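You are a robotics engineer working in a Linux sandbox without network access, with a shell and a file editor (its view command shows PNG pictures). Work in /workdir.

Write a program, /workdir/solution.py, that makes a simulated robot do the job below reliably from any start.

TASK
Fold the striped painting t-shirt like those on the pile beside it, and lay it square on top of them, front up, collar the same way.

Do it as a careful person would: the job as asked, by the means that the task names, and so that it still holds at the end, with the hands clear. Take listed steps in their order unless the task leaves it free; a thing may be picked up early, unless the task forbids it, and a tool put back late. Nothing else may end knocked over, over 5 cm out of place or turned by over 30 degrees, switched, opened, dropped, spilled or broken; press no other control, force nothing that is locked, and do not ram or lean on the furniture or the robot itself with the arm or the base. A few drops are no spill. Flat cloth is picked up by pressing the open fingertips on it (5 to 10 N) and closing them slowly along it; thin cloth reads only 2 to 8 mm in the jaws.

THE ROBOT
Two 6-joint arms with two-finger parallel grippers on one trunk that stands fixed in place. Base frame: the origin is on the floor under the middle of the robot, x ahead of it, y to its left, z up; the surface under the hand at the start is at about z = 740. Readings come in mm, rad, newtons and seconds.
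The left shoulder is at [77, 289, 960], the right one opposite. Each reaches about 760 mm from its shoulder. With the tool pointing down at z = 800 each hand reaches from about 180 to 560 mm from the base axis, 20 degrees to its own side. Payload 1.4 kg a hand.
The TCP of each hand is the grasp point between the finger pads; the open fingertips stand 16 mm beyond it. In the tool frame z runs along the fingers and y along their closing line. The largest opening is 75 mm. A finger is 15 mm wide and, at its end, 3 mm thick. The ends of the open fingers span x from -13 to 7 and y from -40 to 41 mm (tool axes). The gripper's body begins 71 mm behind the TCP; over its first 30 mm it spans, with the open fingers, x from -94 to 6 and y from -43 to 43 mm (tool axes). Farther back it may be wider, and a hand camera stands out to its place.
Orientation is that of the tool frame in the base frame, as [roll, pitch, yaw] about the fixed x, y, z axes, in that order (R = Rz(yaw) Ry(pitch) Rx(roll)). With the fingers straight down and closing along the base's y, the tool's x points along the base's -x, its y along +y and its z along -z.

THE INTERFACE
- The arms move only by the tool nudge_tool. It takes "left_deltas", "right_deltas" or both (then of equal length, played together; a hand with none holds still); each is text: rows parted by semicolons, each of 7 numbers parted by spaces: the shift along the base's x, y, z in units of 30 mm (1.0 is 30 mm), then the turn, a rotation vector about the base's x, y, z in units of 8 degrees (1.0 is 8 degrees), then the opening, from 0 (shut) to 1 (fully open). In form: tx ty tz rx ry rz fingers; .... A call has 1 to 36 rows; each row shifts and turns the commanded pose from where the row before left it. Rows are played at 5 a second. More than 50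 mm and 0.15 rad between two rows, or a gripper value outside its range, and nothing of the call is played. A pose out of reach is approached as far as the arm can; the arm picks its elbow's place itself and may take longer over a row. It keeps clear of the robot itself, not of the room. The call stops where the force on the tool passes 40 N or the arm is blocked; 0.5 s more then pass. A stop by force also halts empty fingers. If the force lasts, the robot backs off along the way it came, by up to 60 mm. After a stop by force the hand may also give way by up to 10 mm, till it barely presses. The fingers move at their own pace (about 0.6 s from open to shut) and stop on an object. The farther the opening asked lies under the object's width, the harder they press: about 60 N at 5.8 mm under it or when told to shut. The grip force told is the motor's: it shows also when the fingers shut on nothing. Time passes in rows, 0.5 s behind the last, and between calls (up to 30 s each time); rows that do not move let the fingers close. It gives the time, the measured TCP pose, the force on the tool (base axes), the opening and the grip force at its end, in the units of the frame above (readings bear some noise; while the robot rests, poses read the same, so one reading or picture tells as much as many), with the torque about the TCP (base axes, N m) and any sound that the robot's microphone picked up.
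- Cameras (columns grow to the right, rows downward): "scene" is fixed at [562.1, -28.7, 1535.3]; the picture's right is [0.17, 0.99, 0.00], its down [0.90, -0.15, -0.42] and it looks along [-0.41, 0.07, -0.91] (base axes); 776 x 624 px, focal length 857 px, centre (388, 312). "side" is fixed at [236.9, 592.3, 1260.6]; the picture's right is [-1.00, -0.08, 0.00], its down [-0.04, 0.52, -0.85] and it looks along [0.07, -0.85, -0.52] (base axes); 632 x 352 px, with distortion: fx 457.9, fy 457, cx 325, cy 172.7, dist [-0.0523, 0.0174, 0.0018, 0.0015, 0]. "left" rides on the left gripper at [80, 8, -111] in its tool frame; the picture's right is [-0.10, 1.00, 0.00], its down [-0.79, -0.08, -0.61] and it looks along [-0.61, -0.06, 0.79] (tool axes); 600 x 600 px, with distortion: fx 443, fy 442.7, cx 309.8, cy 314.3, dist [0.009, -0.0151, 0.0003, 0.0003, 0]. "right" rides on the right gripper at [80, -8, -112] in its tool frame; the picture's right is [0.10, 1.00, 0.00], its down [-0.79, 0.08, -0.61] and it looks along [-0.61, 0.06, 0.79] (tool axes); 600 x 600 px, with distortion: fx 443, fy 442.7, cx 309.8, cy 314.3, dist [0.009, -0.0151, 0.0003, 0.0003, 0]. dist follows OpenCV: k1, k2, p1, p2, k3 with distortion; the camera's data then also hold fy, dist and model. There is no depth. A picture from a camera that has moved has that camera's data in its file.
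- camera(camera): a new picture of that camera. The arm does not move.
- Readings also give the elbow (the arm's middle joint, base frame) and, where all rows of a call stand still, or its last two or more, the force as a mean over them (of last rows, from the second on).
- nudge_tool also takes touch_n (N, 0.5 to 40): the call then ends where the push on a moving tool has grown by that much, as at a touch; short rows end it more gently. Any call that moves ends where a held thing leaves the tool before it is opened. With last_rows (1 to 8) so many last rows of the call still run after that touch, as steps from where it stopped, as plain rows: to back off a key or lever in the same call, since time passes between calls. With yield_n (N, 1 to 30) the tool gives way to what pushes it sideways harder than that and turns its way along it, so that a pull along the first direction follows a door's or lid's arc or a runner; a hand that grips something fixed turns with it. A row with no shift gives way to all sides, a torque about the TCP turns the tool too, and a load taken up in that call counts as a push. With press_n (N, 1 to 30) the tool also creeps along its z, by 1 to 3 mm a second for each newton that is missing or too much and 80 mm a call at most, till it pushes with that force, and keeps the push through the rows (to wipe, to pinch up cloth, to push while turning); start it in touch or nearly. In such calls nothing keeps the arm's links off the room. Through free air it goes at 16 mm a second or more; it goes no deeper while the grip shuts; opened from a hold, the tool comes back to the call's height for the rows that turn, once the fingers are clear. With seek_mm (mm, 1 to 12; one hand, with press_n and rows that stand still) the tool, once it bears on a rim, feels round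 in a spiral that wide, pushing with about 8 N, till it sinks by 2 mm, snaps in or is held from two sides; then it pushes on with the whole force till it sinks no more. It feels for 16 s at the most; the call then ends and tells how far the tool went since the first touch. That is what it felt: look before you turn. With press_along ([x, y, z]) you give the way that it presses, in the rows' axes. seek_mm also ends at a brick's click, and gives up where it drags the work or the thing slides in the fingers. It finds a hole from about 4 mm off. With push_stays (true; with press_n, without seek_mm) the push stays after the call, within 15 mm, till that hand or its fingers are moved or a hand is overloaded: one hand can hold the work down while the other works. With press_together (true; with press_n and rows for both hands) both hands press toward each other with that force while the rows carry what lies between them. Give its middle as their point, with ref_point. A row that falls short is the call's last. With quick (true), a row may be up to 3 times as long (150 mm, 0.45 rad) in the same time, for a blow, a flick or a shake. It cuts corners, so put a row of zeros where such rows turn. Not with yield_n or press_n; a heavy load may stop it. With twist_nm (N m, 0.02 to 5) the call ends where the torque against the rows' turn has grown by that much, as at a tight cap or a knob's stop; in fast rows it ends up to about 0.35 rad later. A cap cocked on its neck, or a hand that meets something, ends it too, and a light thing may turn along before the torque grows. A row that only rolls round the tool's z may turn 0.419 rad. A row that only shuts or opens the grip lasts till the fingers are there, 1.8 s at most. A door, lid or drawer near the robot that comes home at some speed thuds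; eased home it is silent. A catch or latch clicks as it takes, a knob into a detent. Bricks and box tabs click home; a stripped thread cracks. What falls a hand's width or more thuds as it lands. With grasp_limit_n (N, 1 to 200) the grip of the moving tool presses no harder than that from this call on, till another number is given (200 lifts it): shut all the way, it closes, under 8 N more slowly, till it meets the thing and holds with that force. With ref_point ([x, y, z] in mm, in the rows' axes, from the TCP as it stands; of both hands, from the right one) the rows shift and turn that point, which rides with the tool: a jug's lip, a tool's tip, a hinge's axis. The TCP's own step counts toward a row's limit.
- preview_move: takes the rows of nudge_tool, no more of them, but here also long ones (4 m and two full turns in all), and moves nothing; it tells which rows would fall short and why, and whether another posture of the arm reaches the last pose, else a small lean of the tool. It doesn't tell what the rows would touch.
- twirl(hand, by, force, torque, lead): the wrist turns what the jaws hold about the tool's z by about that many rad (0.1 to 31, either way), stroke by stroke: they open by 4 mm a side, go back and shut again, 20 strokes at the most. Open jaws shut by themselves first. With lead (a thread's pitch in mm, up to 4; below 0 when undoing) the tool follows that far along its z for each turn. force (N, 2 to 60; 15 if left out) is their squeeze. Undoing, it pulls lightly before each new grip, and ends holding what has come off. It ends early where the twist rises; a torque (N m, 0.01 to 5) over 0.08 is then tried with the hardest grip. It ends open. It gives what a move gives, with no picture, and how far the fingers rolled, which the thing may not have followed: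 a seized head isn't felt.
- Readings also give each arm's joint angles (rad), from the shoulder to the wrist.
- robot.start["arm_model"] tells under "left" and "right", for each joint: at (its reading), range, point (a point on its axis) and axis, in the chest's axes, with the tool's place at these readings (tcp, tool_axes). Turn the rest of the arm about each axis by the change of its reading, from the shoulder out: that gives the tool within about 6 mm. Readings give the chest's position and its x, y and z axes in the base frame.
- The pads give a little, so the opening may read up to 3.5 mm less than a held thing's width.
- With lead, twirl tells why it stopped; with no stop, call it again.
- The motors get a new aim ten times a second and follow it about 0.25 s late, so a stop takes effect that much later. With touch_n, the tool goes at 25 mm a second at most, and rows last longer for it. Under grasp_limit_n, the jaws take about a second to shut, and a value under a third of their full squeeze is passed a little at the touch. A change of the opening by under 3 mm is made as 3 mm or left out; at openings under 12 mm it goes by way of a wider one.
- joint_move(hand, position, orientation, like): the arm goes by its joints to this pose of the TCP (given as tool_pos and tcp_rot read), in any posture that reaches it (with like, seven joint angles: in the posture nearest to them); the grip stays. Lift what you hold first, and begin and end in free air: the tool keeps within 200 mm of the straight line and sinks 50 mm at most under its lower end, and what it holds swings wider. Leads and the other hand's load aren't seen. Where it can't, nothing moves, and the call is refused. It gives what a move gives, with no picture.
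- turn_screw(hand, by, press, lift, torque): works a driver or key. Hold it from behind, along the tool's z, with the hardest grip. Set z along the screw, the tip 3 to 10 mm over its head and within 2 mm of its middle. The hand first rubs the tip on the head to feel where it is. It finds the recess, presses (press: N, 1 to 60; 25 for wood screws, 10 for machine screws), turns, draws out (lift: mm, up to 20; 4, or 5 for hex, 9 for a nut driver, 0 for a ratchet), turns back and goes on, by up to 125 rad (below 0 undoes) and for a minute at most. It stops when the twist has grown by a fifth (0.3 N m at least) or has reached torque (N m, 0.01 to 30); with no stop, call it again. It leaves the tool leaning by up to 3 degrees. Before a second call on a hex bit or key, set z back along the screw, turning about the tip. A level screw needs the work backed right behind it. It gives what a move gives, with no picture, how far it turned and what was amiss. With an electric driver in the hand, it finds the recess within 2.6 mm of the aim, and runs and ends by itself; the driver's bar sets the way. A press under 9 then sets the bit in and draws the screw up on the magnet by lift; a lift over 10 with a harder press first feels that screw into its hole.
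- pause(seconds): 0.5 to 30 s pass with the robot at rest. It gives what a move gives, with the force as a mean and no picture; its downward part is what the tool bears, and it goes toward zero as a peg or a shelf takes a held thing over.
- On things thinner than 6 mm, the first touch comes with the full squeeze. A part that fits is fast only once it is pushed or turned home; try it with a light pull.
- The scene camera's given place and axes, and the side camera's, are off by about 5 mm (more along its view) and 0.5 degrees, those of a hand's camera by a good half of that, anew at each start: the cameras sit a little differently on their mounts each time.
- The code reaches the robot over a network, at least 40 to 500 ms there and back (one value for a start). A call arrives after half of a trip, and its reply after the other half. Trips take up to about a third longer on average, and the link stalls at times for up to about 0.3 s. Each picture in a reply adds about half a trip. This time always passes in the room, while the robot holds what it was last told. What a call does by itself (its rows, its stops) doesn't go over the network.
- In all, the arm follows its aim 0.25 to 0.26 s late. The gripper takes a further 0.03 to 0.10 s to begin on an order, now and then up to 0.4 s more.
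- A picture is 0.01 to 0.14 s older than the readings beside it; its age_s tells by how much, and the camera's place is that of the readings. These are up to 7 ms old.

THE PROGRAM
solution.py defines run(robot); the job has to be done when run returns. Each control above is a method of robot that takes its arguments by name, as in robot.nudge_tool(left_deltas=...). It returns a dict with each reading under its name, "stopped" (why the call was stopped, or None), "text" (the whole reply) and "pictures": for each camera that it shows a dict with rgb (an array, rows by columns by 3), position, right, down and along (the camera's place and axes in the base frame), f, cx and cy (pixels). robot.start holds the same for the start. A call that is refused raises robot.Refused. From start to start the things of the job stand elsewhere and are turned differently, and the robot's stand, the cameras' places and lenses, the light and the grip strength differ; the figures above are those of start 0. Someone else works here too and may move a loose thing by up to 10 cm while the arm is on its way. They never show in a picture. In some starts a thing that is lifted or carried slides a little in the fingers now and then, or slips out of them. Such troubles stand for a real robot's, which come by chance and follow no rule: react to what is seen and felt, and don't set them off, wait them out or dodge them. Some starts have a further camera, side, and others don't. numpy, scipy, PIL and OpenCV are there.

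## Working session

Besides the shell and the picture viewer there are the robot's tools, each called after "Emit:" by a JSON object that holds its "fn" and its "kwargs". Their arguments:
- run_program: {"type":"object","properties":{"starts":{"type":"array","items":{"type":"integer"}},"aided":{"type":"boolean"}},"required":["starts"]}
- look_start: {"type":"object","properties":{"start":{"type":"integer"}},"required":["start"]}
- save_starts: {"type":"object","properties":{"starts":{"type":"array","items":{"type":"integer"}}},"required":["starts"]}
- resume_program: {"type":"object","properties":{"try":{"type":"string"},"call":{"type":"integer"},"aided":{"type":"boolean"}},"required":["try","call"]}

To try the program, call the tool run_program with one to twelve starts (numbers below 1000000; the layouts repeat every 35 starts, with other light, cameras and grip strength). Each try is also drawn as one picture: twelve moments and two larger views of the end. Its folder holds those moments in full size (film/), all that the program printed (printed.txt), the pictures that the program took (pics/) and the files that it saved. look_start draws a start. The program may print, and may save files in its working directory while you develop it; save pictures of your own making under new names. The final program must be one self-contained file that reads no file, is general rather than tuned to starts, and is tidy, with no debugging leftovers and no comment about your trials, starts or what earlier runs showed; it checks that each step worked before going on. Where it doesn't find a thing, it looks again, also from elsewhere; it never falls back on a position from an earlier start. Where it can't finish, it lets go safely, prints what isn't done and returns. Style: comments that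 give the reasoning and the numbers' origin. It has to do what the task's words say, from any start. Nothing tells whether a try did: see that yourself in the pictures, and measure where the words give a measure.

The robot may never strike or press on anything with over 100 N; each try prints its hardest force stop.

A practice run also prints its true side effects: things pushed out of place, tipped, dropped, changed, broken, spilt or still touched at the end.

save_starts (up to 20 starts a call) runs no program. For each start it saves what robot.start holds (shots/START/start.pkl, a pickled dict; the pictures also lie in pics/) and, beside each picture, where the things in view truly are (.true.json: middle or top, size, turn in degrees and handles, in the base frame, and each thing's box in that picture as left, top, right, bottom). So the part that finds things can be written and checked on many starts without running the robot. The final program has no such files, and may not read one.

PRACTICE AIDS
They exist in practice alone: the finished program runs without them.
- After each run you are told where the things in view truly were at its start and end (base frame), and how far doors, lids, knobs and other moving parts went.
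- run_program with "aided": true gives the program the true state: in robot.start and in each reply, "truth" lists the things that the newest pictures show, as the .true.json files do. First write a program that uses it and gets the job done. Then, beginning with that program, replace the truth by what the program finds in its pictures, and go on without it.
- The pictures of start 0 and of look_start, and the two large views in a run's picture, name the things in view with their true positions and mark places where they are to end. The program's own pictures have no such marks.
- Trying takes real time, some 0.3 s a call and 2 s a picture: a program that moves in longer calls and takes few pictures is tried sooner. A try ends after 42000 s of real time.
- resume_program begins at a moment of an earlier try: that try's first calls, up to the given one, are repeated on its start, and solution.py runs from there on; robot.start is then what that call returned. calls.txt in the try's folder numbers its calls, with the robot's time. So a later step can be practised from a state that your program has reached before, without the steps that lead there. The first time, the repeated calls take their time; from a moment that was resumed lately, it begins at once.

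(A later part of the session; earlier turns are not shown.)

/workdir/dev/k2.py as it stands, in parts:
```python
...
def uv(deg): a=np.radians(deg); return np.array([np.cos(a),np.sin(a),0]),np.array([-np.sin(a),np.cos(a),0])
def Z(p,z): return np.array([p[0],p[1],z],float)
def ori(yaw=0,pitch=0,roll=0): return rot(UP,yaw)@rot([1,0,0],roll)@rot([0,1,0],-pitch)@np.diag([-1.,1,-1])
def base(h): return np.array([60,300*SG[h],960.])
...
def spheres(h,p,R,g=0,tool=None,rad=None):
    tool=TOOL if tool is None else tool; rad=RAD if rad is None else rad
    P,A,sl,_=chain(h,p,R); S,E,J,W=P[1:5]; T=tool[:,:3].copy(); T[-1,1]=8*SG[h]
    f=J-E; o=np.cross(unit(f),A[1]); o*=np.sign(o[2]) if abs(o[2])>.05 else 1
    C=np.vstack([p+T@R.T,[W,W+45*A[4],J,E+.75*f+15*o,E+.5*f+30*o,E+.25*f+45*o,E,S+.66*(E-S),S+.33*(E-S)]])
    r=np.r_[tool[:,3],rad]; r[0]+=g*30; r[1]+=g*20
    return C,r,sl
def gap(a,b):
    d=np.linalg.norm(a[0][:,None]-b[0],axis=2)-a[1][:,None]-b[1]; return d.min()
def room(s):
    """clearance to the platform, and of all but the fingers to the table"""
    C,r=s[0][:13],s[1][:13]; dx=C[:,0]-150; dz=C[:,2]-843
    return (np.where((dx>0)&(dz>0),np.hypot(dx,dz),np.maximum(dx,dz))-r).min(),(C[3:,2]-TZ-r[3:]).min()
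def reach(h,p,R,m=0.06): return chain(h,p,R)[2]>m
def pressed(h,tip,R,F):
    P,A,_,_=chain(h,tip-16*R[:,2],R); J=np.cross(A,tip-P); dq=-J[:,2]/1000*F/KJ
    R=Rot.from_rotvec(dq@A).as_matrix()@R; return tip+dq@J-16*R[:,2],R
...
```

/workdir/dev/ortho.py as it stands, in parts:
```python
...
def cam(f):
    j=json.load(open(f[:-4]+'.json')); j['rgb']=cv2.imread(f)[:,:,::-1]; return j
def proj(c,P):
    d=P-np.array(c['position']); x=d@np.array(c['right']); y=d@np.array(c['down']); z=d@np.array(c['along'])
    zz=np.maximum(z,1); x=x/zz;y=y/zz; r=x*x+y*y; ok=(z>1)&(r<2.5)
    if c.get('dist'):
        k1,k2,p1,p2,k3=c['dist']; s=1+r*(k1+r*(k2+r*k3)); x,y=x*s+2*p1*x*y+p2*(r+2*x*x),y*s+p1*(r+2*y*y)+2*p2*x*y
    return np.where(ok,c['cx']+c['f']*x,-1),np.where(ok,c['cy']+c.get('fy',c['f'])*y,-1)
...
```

View /tmp/m.png

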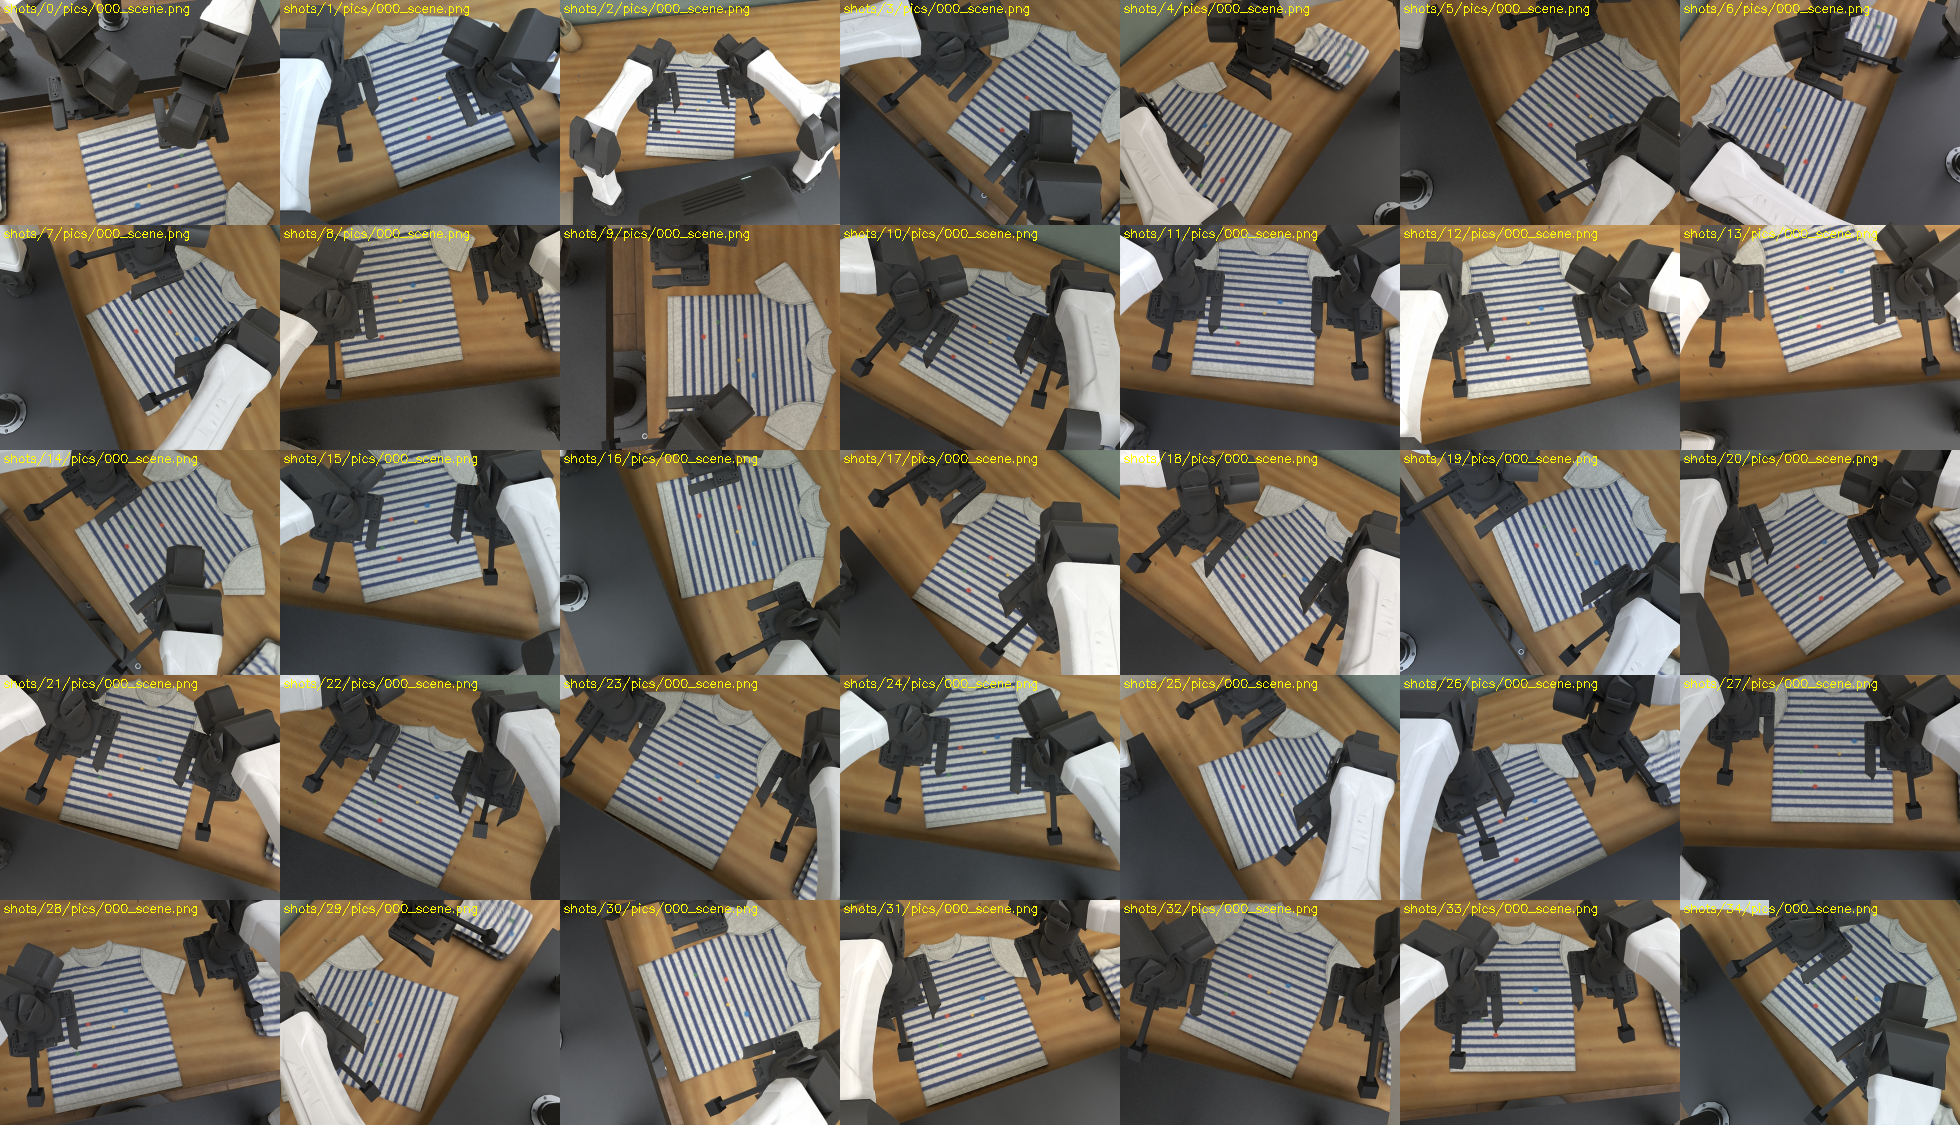

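View /tmp/m2.png

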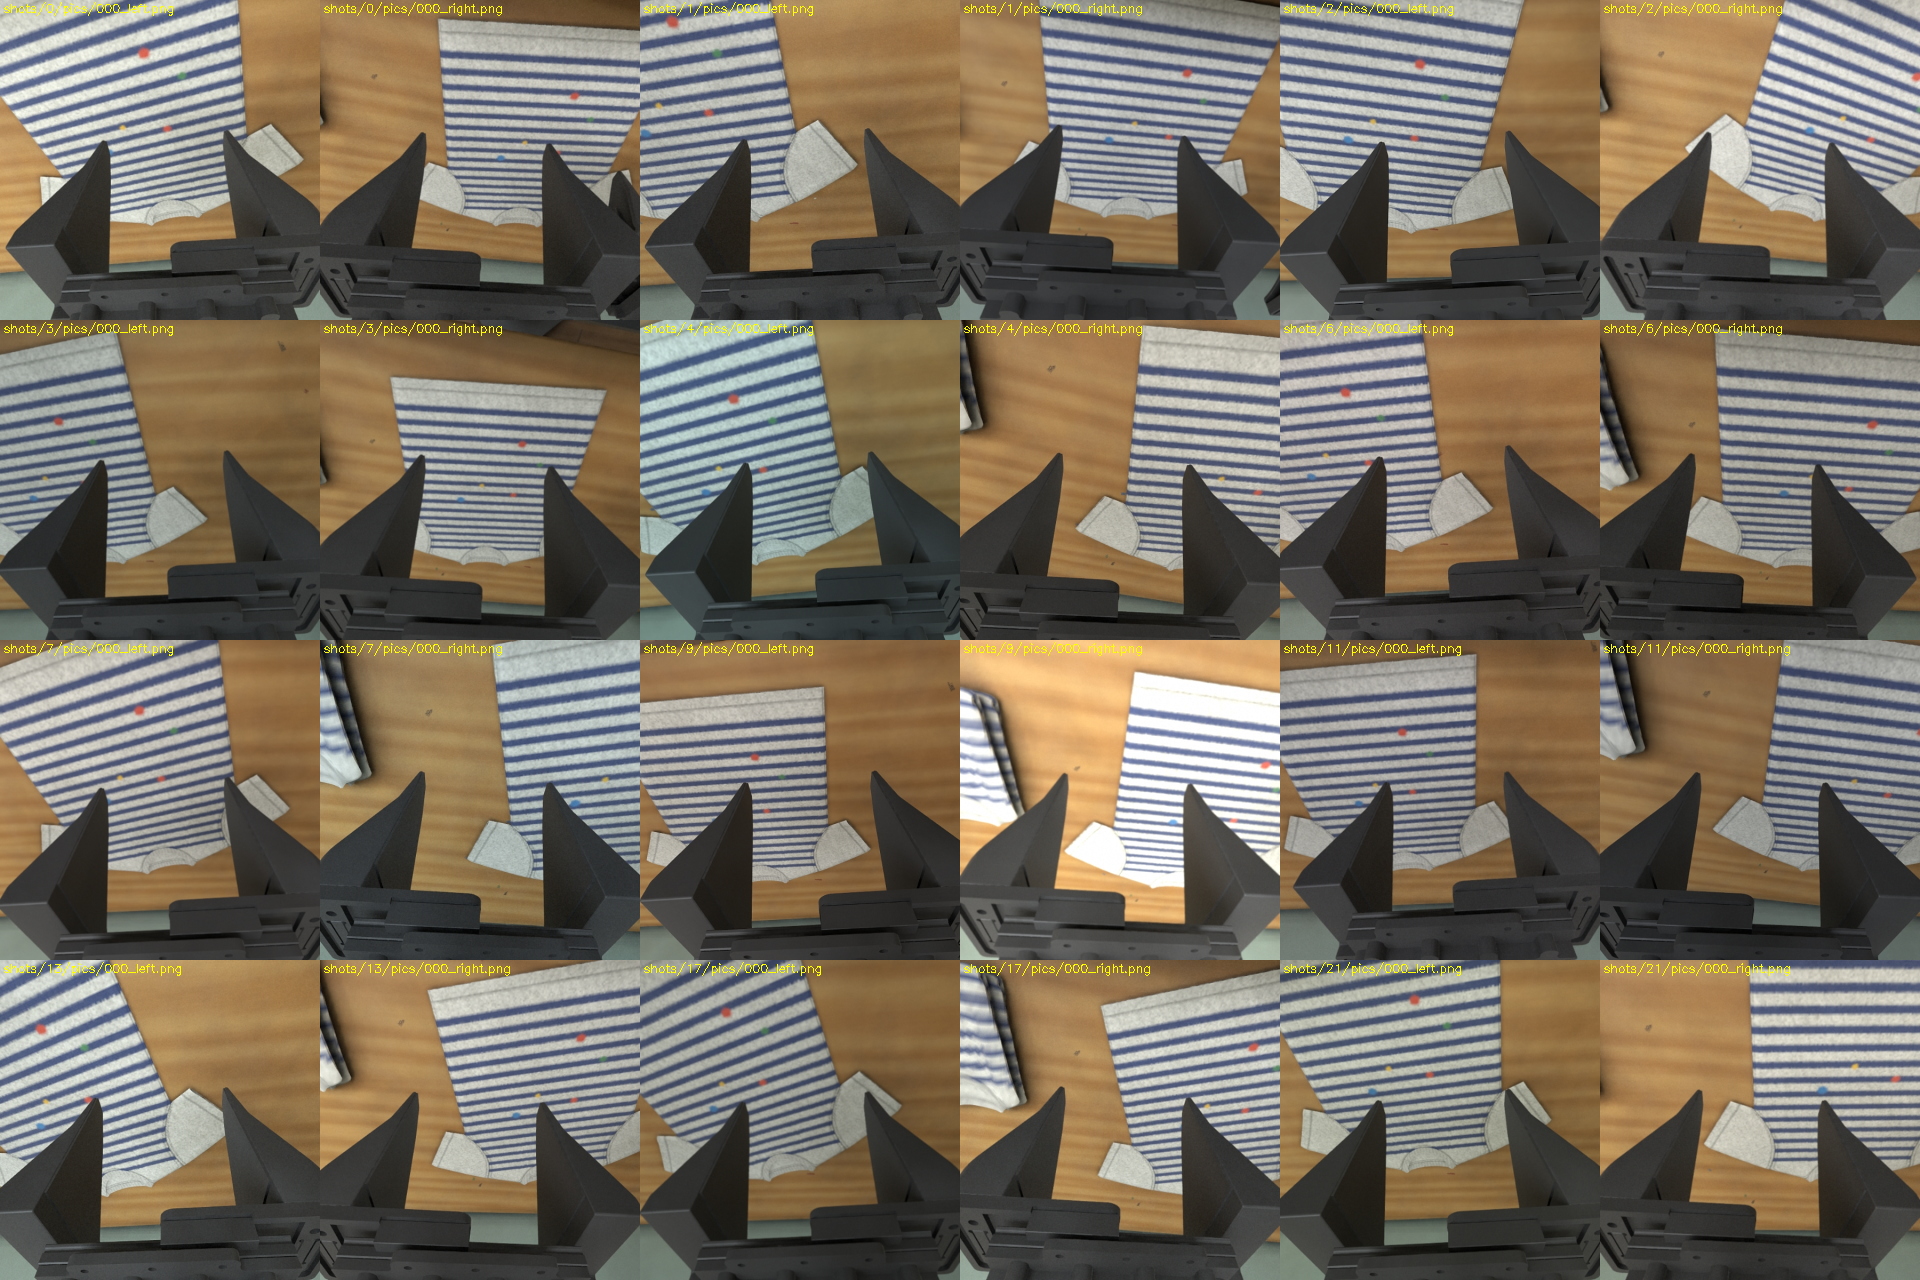

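```bash
cd /workdir; cat > /tmp/t.py <<'E'
import sys; sys.path.insert(0,'dev')
from ortho import *
acc=[];
for s in range(35):
    f=f'shots/{s}/pics/000_scene.png'; c=cam(f)
    t=[t for t in json.load(open(f[:-4]+'.true.json'))['things'] if 'corners' in t][0]
    oc=np.array(t['own_corners']); hem=(oc[0]+oc[1])/2; u=np.array(t['neck'])-hem; u[2]=0; u/=np.linalg.norm(u); v=np.array([-u[1],u[0],0])
    if s<35: print(s,np.round([((p-hem)@u,(p-hem)@v) for p in [*oc,np.array(t['neck'])]]).astype(int).ravel().tolist(),hem[:2],round(np.degrees(np.arctan2(u[1],u[0]))))
    A,L=np.meshgrid(np.arange(480,-30,-.5),np.arange(290,-290,-.5),indexing='ij')
    P=hem+A[...,None]*u+L[...,None]*v; uu,vv=proj(c,P)
    im=cv2.remap(np.ascontiguousarray(c['rgb']),uu.astype('f4'),vv.astype('f4'),cv2.INTER_LINEAR).astype('f4')
    acc.append(im)
ref=None
M=[]
for im in acc:
    w=(im[...,0]-im[...,2])/(im.sum(2)+1); br=im.sum(2)
    M.append(np.where(w>.15,-1,np.where((br>300)|(w<-.1),1,0)).astype('f4'))
ref=np.mean(M,0); out=[]
for im,m in zip(acc,M):
    r=cv2.matchTemplate(ref,m[30:-30,30:-30],cv2.TM_CCORR); iy,ix=np.unravel_index(r.argmax(),r.shape); print((30-iy)/2,(30-ix)/2,end=' | ')
    out.append(np.roll(im,(iy-30,ix-30),(0,1)))
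o=np.array(out); o[(o.sum(3)<150)]=np.nan
med=np.nan_to_num(np.nanmedian(o,0)).astype('u1')
for a in range(0,480,50):
    for l in range(-250,251,50): cv2.circle(med,(int((290-l)*2),int((480-a)*2)),2,(0,255,0),-1)
cv2.imwrite('/tmp/m.png',med[:,:,::-1])
E
python3 /tmp/t.py 2>/dev/null
```

```text
bash:  3755 Killed                     python3 /tmp/t.py 2> /dev/null
```

View /tmp/m.png

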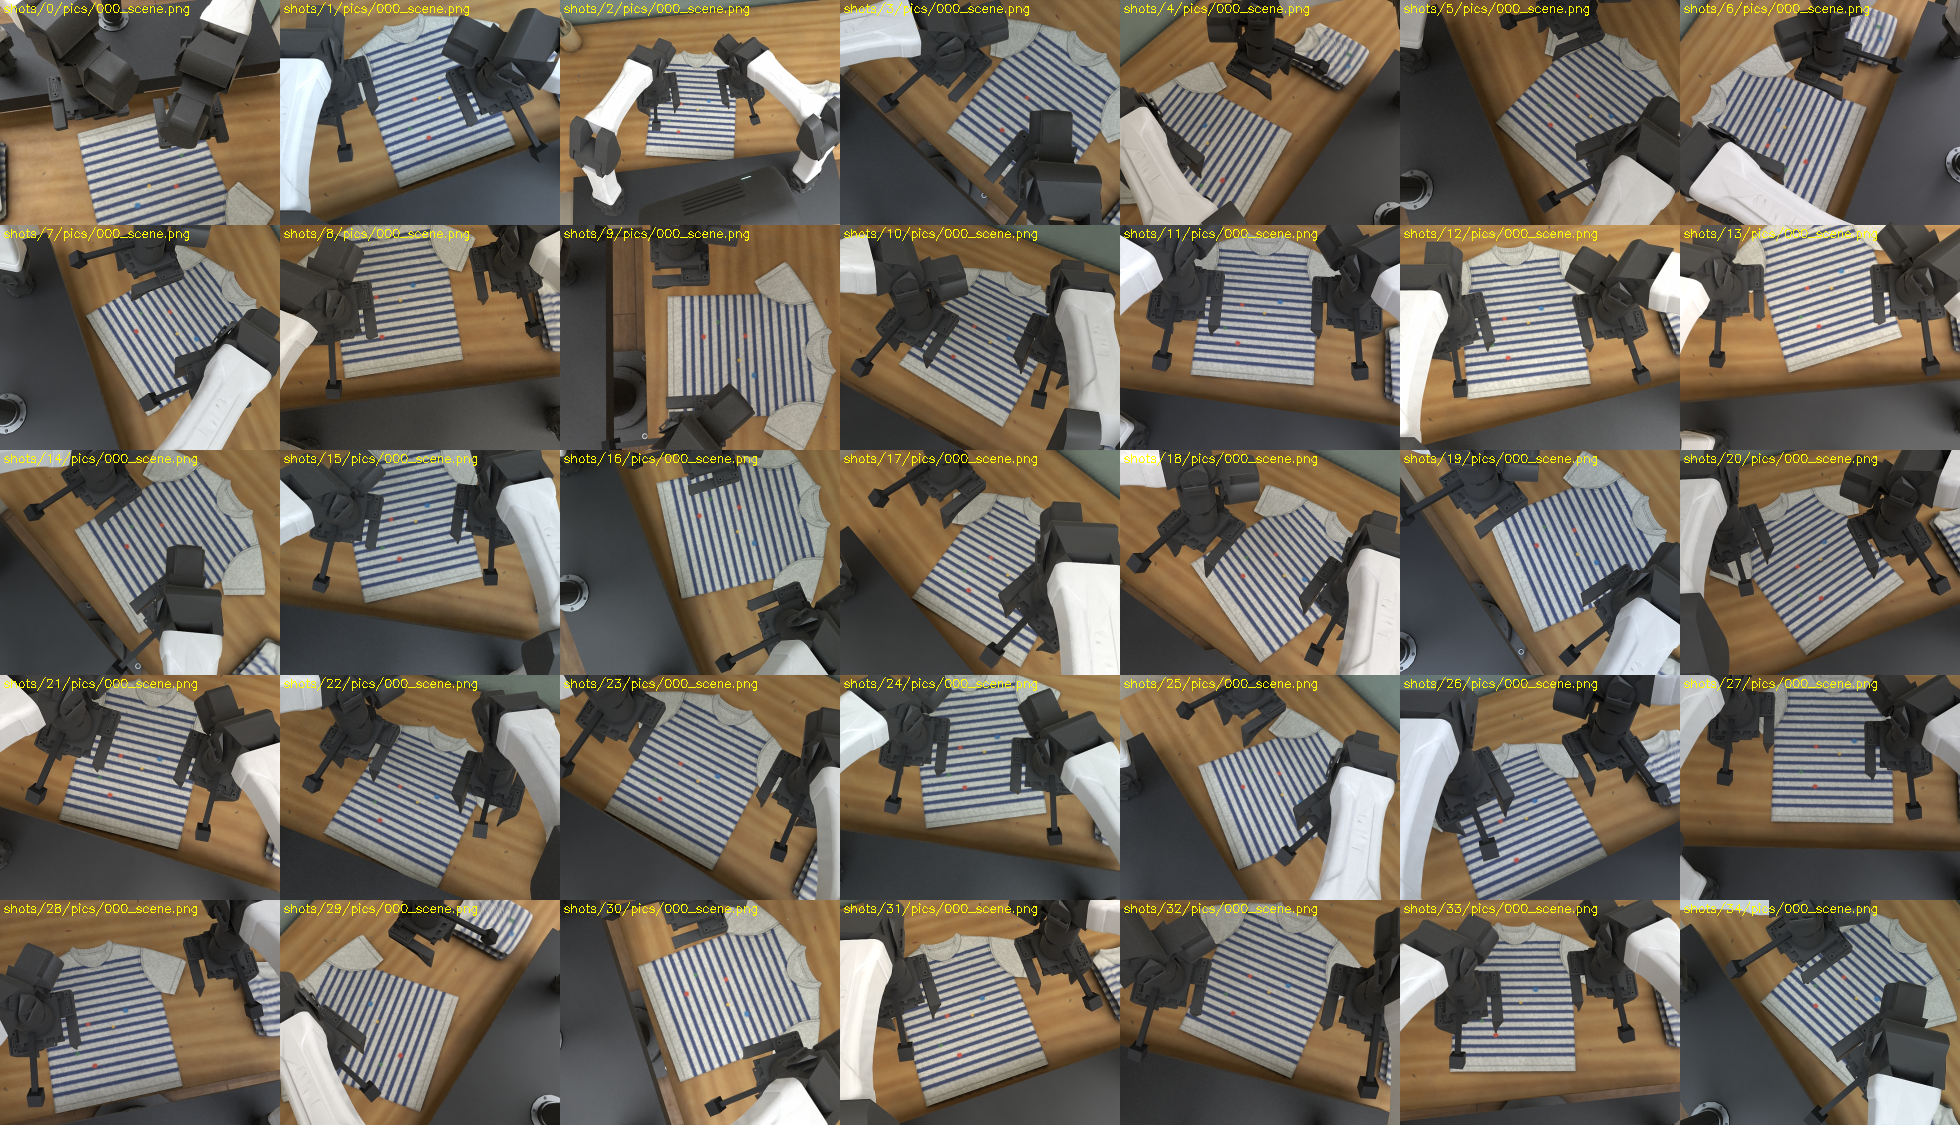

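```bash
cd /workdir; free -m | head -2; sed -i 's/-30,-\.5/-30,-1./; s/-290,-\.5/-290,-1./; s/m\[30:-30,30:-30\]/m[20:-20,20:-20]/; s/print((30-iy)\/2,(30-ix)\/2/print(20-iy,20-ix/; s/iy-30,ix-30/iy-20,ix-20/; s/astype(.u1.)$/astype("u1"); med=cv2.resize(med,None,fx=2,fy=2)/; s/if s<35/if s<6/' /tmp/t.py; python3 /tmp/t.py 2>/dev/null && cp /tmp/m.png /tmp/tpl.png
```

```text
               total        used        free      shared  buff/cache   available
Mem:            3984         243        3829          13          72        3741
0 [0, 166, 0, -166, 346, -252, 347, 252, 434, 0] [215.5  20. ] 7
1 [0, 167, 0, -167, 346, -253, 345, 253, 434, 0] [180.  -11.5] 1
2 [0, 167, 0, -167, 346, -253, 346, 252, 435, 0] [202.  51.] -10
3 [0, 167, 0, -167, 346, -253, 347, 252, 434, 0] [253.5 -83. ] 5
4 [0, 167, 0, -167, 346, -253, 347, 252, 434, 0] [243.5  76.5] 7
5 [0, 166, 0, -166, 346, -253, 347, 253, 435, 0] [242.  -54.5] 23
0 5 | 4 0 | -9 6 | -1 3 | 0 0 | -8 4 | -3 0 | 6 -5 | 0 0 | 0 -2 | 3 -10 | -7 12 | -1 -4 | 3 7 | -8 -3 | 2 -12 | -2 -2 | 2 -1 | 10 0 | 4 -4 | 1 0 | 4 -1 | 1 -3 | 0 0 | -2 -4 | -2 3 | -1 13 | -5 0 | 6 -8 | -7 12 | -3 -4 | -6 11 | -2 2 | -5 -5 | 11 4 | 
```

View /tmp/tpl.png

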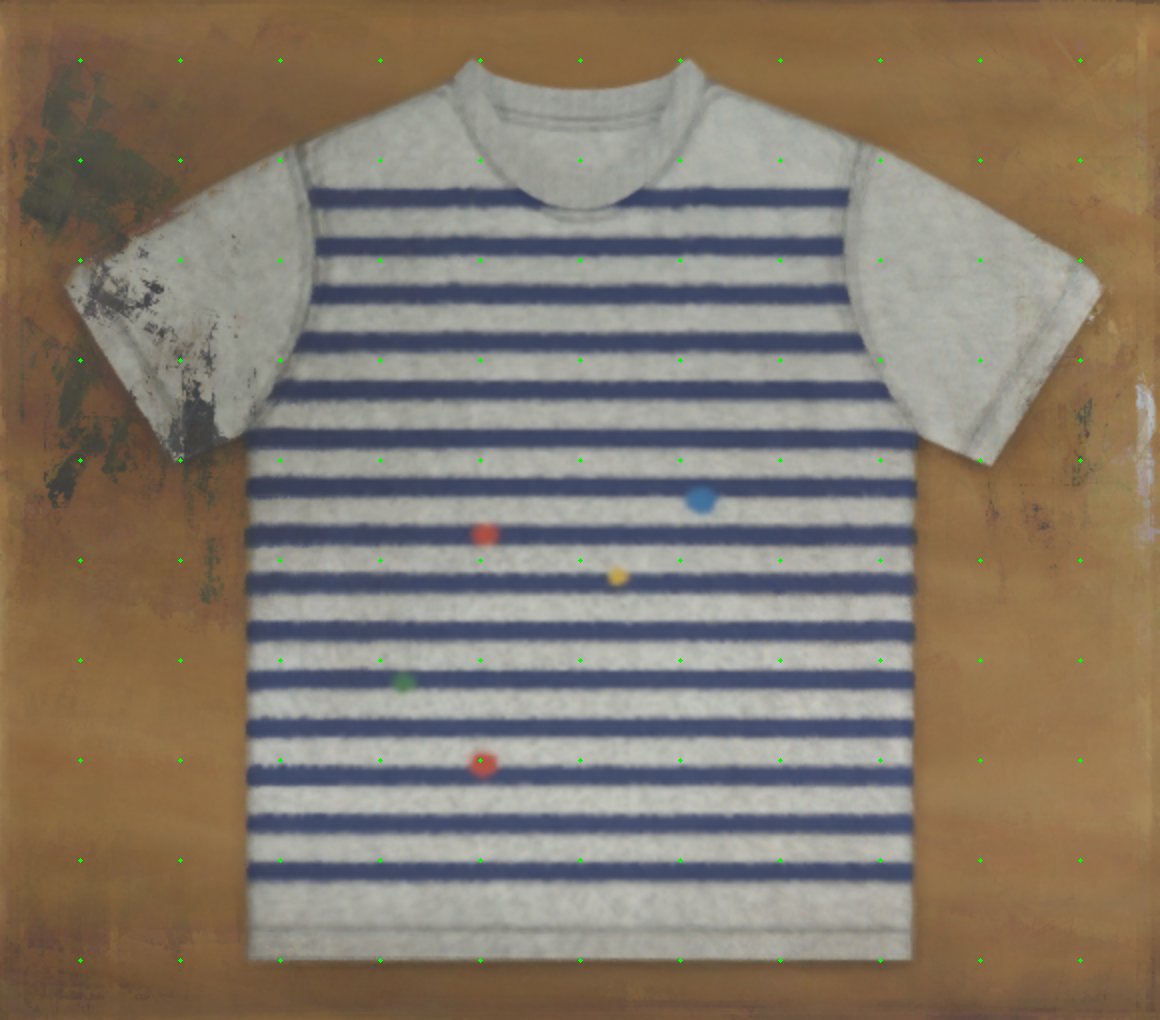

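```bash
cd /workdir
cat > /tmp/t.py <<'E'
import json,glob,numpy as np
exec(open('/workdir/dev/k2.py').read())
for s in range(35):
    T=[t for f in glob.glob(f'shots/{s}/pics/*.true.json') for t in json.load(open(f))['things']]
    t=[t for t in T if 'corners' in t][0]; p=[t for t in T if t['name'].startswith('folded') and t['centre'][2]>765][0]
    oc=np.array(t['own_corners']); hem=(oc[0]+oc[1])/2; u=np.array(t['neck'])-hem; yaw=np.degrees(np.arctan2(u[1],u[0])); u,v=uv(yaw)
    L=hem+385*u+96*v; R=hem+30*u+96*v; L2=hem+385*u-96*v; R2=hem+30*u-96*v; r=lambda h,p:round(np.linalg.norm((p-base(h))[:2]))
    print(s,'hem',hem[:2].round(),'yaw',round(yaw),'pile',p['centre'][:2],p['yaw'],'A:',L[:2].round(),r('left',L),R[:2].round(),r('right',R),' B:',r('left',L2),r('right',R2),sorted({t['name'] for t in T}-{'striped t-shirt','folded striped t-shirt'}))
E
python3 /tmp/t.py
```

```text
0 hem [216.  20.] yaw 7 pile [330.0, -425.0] -89.0 A: [586. 163.] 543 [233. 119.] 453  B: 640 302 []
1 hem [180. -12.] yaw 1 pile [330.0, -425.0] -89.0 A: [563.  91.] 545 [208.  85.] 413  B: 646 245 []
2 hem [202.  51.] yaw -10 pile [330.0, -475.0] -89.0 A: [598.  76.] 583 [249. 140.] 479  B: 651 295 []Traceback (most recent call last):
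  File "/tmp/t.py", line 5, in <module>
    t=[t for t in T if 'corners' in t][0]; p=[t for t in T if t['name'].startswith('folded') and t['centre'][2]>765][0]
                                             ~~~~~~~~~~~~~~~~~~~~~~~~~~~~~~~~~~~~~~~~~~~~~~~~~~~~~~~~~~~~~~~~~~~~~~~^^^
IndexError: list index out of range
```

```bash
cd /workdir; cat > /tmp/t2.py <<'E'
exec(open('/workdir/dev/k2.py').read())
import itertools
def cands(h,xy,F,yaws):
    out=[]
    for yaw in yaws:
        for pit in range(-20,37,4):
            R=ori(yaw,pit); pr=pressed(h,Z(xy,TZ+3),R,F)
            if not(reach(h,*pr,.03) and reach(h,Z(xy,TZ+50)-16*R[:,2],R,.03)): continue
            S=[spheres(h,*pr,.7),spheres(h,Z(xy,TZ+5)-16*R[:,2],R,.7)]
            if min(room(S[1]))<10 or min(room(S[0]))<0: continue
            out.append((yaw,pit,S))
    return out
def best(pl,pr,F=8,yl=range(-90,91,15),yr=range(-90,91,15)):
    A=cands('left',pl,F,yl);B=cands('right',pr,F,yr); res={}
    for a in A:
        for b in B:
            g=min(gap(a[2][0],b[2][0]),gap(a[2][1],b[2][1])); k=(a[0],b[0])
            if g>res.get(k,(-99,))[0]: res[k]=(g,a[1],b[1])
    print('L',pl,'R',pr); print('    '+''.join('%12d'%y for y in yr))
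    for a in yl: print('%4d'%a+''.join('%4d(%3d,%2d)'%res[a,b] if (a,b) in res and res[a,b][0]>-5 else '           .' for b in yr))
best([400,-190],[552,-190],yl=range(-120,31,15),yr=range(-75,91,15))
best([552,40],[400,40],10,yl=range(-90,61,15),yr=range(-45,121,15))
best([400,40],[552,40],10,yl=range(-120,61,15),yr=range(-30,91,15))
E
python3 /tmp/t2.py
```

```text
L [400, -190] R [552, -190]
             -75         -60         -45         -30         -15           0          15          30          45          60          75          90
-120           .           .           .           .           .           .           .           .           .           .           .           .
-105           .           .           .           .           .           .           .           .           .           .           .           .
 -90  57( 32, 4)  40( 32,12)  16( 32, 8)   0( 32, 8)  -4( 32, 8)           .  12( 36,28)  34( 36,20)  52( 36,12)  52( 36,12)  55( 36,36)  58( 36,36)
 -75  68( 36, 0)  51( 32, 8)  28( 32, 8)   9( 32, 8)           .           .  16( 36,24)  39( 36,20)  59( 36, 8)  60( 36, 8)  61( 36,36)  63( 36,16)
 -60  76( 36,-8)  57( 28, 4)  31( 28, 8)   7( 28, 8)           .           .  16( 36,24)  44( 36,20)  65( 36, 8)  64( 36, 8)  65( 36,32)  65( 36,12)
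 -45  75( 36, 0)  54( 36, 4)  26( 36, 8)   6( 36, 8)           .           .  17( 36, 8)  44( 36, 8)  64( 36,12)  64( 36,12)  69( 36,28)  66( 36,12)
 -30  65( 36, 4)  55( 36, 4)  28( 36,36)   7( 36, 8)           .   0( 36, 8)  20( 36, 8)  41( 36,32)  65( 36,12)  69( 36,12)  73( 36,28)  70( 36,36)
 -15  57( 36, 4)  52( 36,20)  32( 36,36)  10( 36, 8)  -1( 36, 8)   5( 36, 8)  15( 36, 8)  37( 36,32)  62( 36,20)  68( 36,20)  74( 36,24)  75( 36,36)
   0           .           .           .           .           .           .           .           .           .           .           .           .
  15           .           .           .           .           .           .           .           .           .           .           .           .
  30           .           .           .           .           .           .           .           .           .           .           .           .
L [552, 40] R [400, 40]
             -45         -30         -15           0          15          30          45          60          75          90         105         120
 -90  37( 32,20)  57( 32,36)  72( 32,36)  80( 32,36)  74( 32,36)  69( 32,36)  64( 32,36)  61( 32,36)  60( 32,36)  60( 32,36)  48( 32,24)  44( 32,20)
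 -75  31( 32,16)  56( 32,36)  68( 24,36)  74( 32,36)  80( 28,36)  74( 28,36)  69( 28,36)  65( 32,36)  62( 32,36)  60( 32,36)  44( 28,32)  31( 32,28)
 -60  25( 32,36)  50( 32,36)  61( 24,36)  67( 24,36)  71( 24,36)  65( 36,36)  60( 24,36)  56( 24,36)  54( 24,36)  53( 24,36)  44( 32,36)  27( 36,32)
 -45  20( 28,36)  42( 28,36)  57( 24,36)  62( 24,36)  66( 24,36)  64( 20,36)  59( 20,36)  56( 20,36)  54( 20,36)  48( 20,36)  32( 36,36)  19( 20,20)
 -30  15( 24,36)  31( 28,36)  34( 28,36)  37( 32,36)  40( 32,36)  42( 28,36)  46( 28,36)  44( 20,36)  39( 20,36)  34( 24,36)  23( 20,36)  14( 20,20)
 -15   0( 20,32)   3( 24,36)   3( 24,36)   7( 28,36)  10( 28,36)  12( 24,36)  16( 24,36)  17( 24,36)  16( 24,36)  12( 28,36)   8( 24,36)  -1( 20,36)
   0           .           .           .           .           .           .           .           .           .           .           .           .
  15           .           .           .           .           .           .           .           .           .           .           .   5( 24,-12)
  30  -1( 32,36)   0( 32,36)  -1( 32,36)  -2( 32,36)  -3( 32,36)           .           .           .           .           .           .  -1( 32,-12)
  45           .           .           .           .           .           .           .           .           .           .           .           .
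  60           .           .           .           .           .           .           .           .           .           .           .           .
L [400, 40] R [552, 40]
             -30         -15           0          15          30          45          60          75          90
-120           .           .           .           .   2(-20,32)  16( 36,32)  23( 32,32)           .           .
-105           .           .           .   0( 36,32)  15( 36,32)  31( 36,32)  39( 36,32)           .           .
 -90           .           .           .   8( 36,32)  30( 36,32)  43( 36,32)  50( 36,32)           .           .
 -75           .           .           .   8( 36,32)  39( 36,32)  44( 36,32)  52( 36,32)           .           .
 -60           .           .           .   8( 36,32)  42( 36,32)  47( 36,32)  55( 36,32)           .           .
 -45           .           .           .   7( 36,32)  43( 36,32)  51( 36,32)  60( 36,32)           .           .
 -30           .           .           .   6( 36,32)  42( 36,32)  56( 36,32)  65( 36,32)           .           .
 -15           .           .           .   4( 36,32)  40( 36,32)  60( 36,32)  70( 36,32)           .           .
   0           .           .           .   2( 36,32)  37( 36,32)  52( 36,32)  62( 36,32)           .           .
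  15           .           .           .   0( 36,32)  33( 36,32)  44( 36,32)  54( 36,32)           .           .
  30           .           .           .  -2( 36,32)  29( 36,32)  37( 36,32)  46( 36,32)           .           .
  45           .           .           .           .   6( 36,32)  17( 36,32)  27( 32,32)           .           .
  60           .           .           .   4(-20,32)  17(-20,32)  18(-12,32)  22( -4,32)           .           .
```

```bash
cd /workdir; sed -i "s/and t\['centre'\]\[2\]>765\]\[0\]/and t['centre'][2]>765]+[{'centre':[0,0],'yaw':0}]; p=p[0]/" /tmp/t.py; python3 /tmp/t.py
```

```text
0 hem [216.  20.] yaw 7 pile [330.0, -425.0] -89.0 A: [586. 163.] 543 [233. 119.] 453  B: 640 302 []
1 hem [180. -12.] yaw 1 pile [330.0, -425.0] -89.0 A: [563.  91.] 545 [208.  85.] 413  B: 646 245 []
2 hem [202.  51.] yaw -10 pile [330.0, -475.0] -89.0 A: [598.  76.] 583 [249. 140.] 479  B: 651 295 []
3 hem [254. -83.] yaw 5 pile [0, 0] 0 A: [628.  47.] 622 [275.  15.] 381  B: 735 263 []
4 hem [244.  76.] yaw 7 pile [330.0, -375.0] -89.0 A: [613. 221.] 559 [261. 176.] 516  B: 637 364 []
5 hem [242. -54.] yaw 23 pile [330.0, -425.0] -89.0 A: [557. 186.] 510 [231.  46.] 386  B: 643 300 []
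6 hem [210.  66.] yaw 1 pile [330.0, -325.0] -89.0 A: [594. 166.] 551 [239. 162.] 495  B: 628 325 []
7 hem [219.  52.] yaw 12 pile [330.0, -375.0] -89.0 A: [577. 223.] 523 [229. 152.] 483  B: 615 336 []
8 hem [226.  56.] yaw 2 pile [330.0, -425.0] -89.0 A: [608. 165.] 564 [253. 153.] 493  B: 643 329 []
9 hem [296. 100.] yaw -2 pile [430.0, -325.0] -89.0 A: [684. 184.] 635 [329. 196.] 564  B: 691 402 []
10 hem [278.  11.] yaw -4 pile [380.0, -475.0] -89.0 A: [669.  81.] 647 [314. 105.] 478  B: 723 322 []
11 hem [235.  68.] yaw 3 pile [330.0, -375.0] -89.0 A: [615. 182.] 568 [260. 165.] 506  B: 644 344 []
12 hem [232. 126.] yaw -6 pile [330.0, -375.0] -89.0 A: [625. 178.] 578 [273. 218.] 559  B: 627 379 []
13 hem [248. -34.] yaw 13 pile [330.0, -425.0] -89.0 A: [602. 145.] 564 [256.  66.] 415  B: 678 298 []
14 hem [258. 110.] yaw -9 pile [380.0, -375.0] -89.0 A: [653. 145.] 613 [303. 201.] 556  B: 660 377 []
15 hem [250. -76.] yaw 21 pile [330.0, -475.0] -89.0 A: [573. 153.] 534 [243.  24.] 372  B: 668 291 []
16 hem [212.  48.] yaw -10 pile [330.0, -475.0] -89.0 A: [608.  79.] 591 [258. 138.] 481  B: 659 299 []
17 hem [214.  58.] yaw 15 pile [330.0, -325.0] -89.0 A: [560. 253.] 502 [218. 159.] 485  B: 598 345 []
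18 hem [274.   7.] yaw -19 pile [380.0, -525.0] -89.0 A: [670. -30.] 693 [335.  88.] 475  B: 748 295 []
19 hem [258.  20.] yaw -12 pile [380.0, -475.0] -89.0 A: [655.  34.] 652 [308. 107.] 477  B: 717 302 []
20 hem [236. -23.] yaw 16 pile [330.0, -425.0] -89.0 A: [580. 175.] 535 [239.  78.] 418  B: 651 301 []
21 hem [180.  54.] yaw 3 pile [330.0, -425.0] -89.0 A: [560. 169.] 517 [205. 152.] 475  B: 603 302 []
22 hem [188.  63.] yaw -5 pile [330.0, -425.0] -89.0 A: [580. 122.] 549 [226. 156.] 485  B: 623 303 []
23 hem [170.  33.] yaw 2 pile [330.0, -425.0] -89.0 A: [552. 141.] 517 [197. 130.] 451  B: 609 278 []
24 hem [239. -42.] yaw 16 pile [330.0, -425.0] -89.0 A: [583. 155.] 543 [242.  58.] 401  B: 663 291 []
25 hem [217. 163.] yaw -11 pile [330.0, -375.0] -89.0 A: [613. 182.] 566 [265. 251.] 588  B: 600 400 []
26 hem [172.  86.] yaw -1 pile [330.0, -375.0] -89.0 A: [559. 175.] 514 [204. 181.] 502  B: 588 321 []
27 hem [230.  10.] yaw 0 pile [330.0, -425.0] -89.0 A: [615. 109.] 587 [260. 107.] 453  B: 675 294 []
28 hem [190.   8.] yaw 1 pile [380.0, -475.0] -89.0 A: [574. 110.] 548 [219. 105.] 435  B: 643 268 []
29 hem [236.  -9.] yaw 14 pile [330.0, -425.0] -89.0 A: [585. 180.] 538 [241.  91.] 431  B: 649 307 []
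30 hem [205. -36.] yaw 2 pile [380.0, -475.0] -89.0 A: [586.  74.] 573 [231.  61.] 399  B: 678 246 []
31 hem [184. 102.] yaw 0 pile [330.0, -375.0] -89.0 A: [569. 200.] 519 [214. 199.] 522  B: 588 343 []
32 hem [207. -48.] yaw -10 pile [330.0, -525.0] -89.0 A: [603. -20.] 630 [253.  41.] 392  B: 720 221 []
33 hem [258.  34.] yaw -5 pile [380.0, -475.0] -89.0 A: [650.  93.] 626 [297. 127.] 489  B: 697 322 []
34 hem [224.  34.] yaw 11 pile [330.0, -375.0] -89.0 A: [583. 203.] 531 [234. 134.] 468  B: 628 325 []
```

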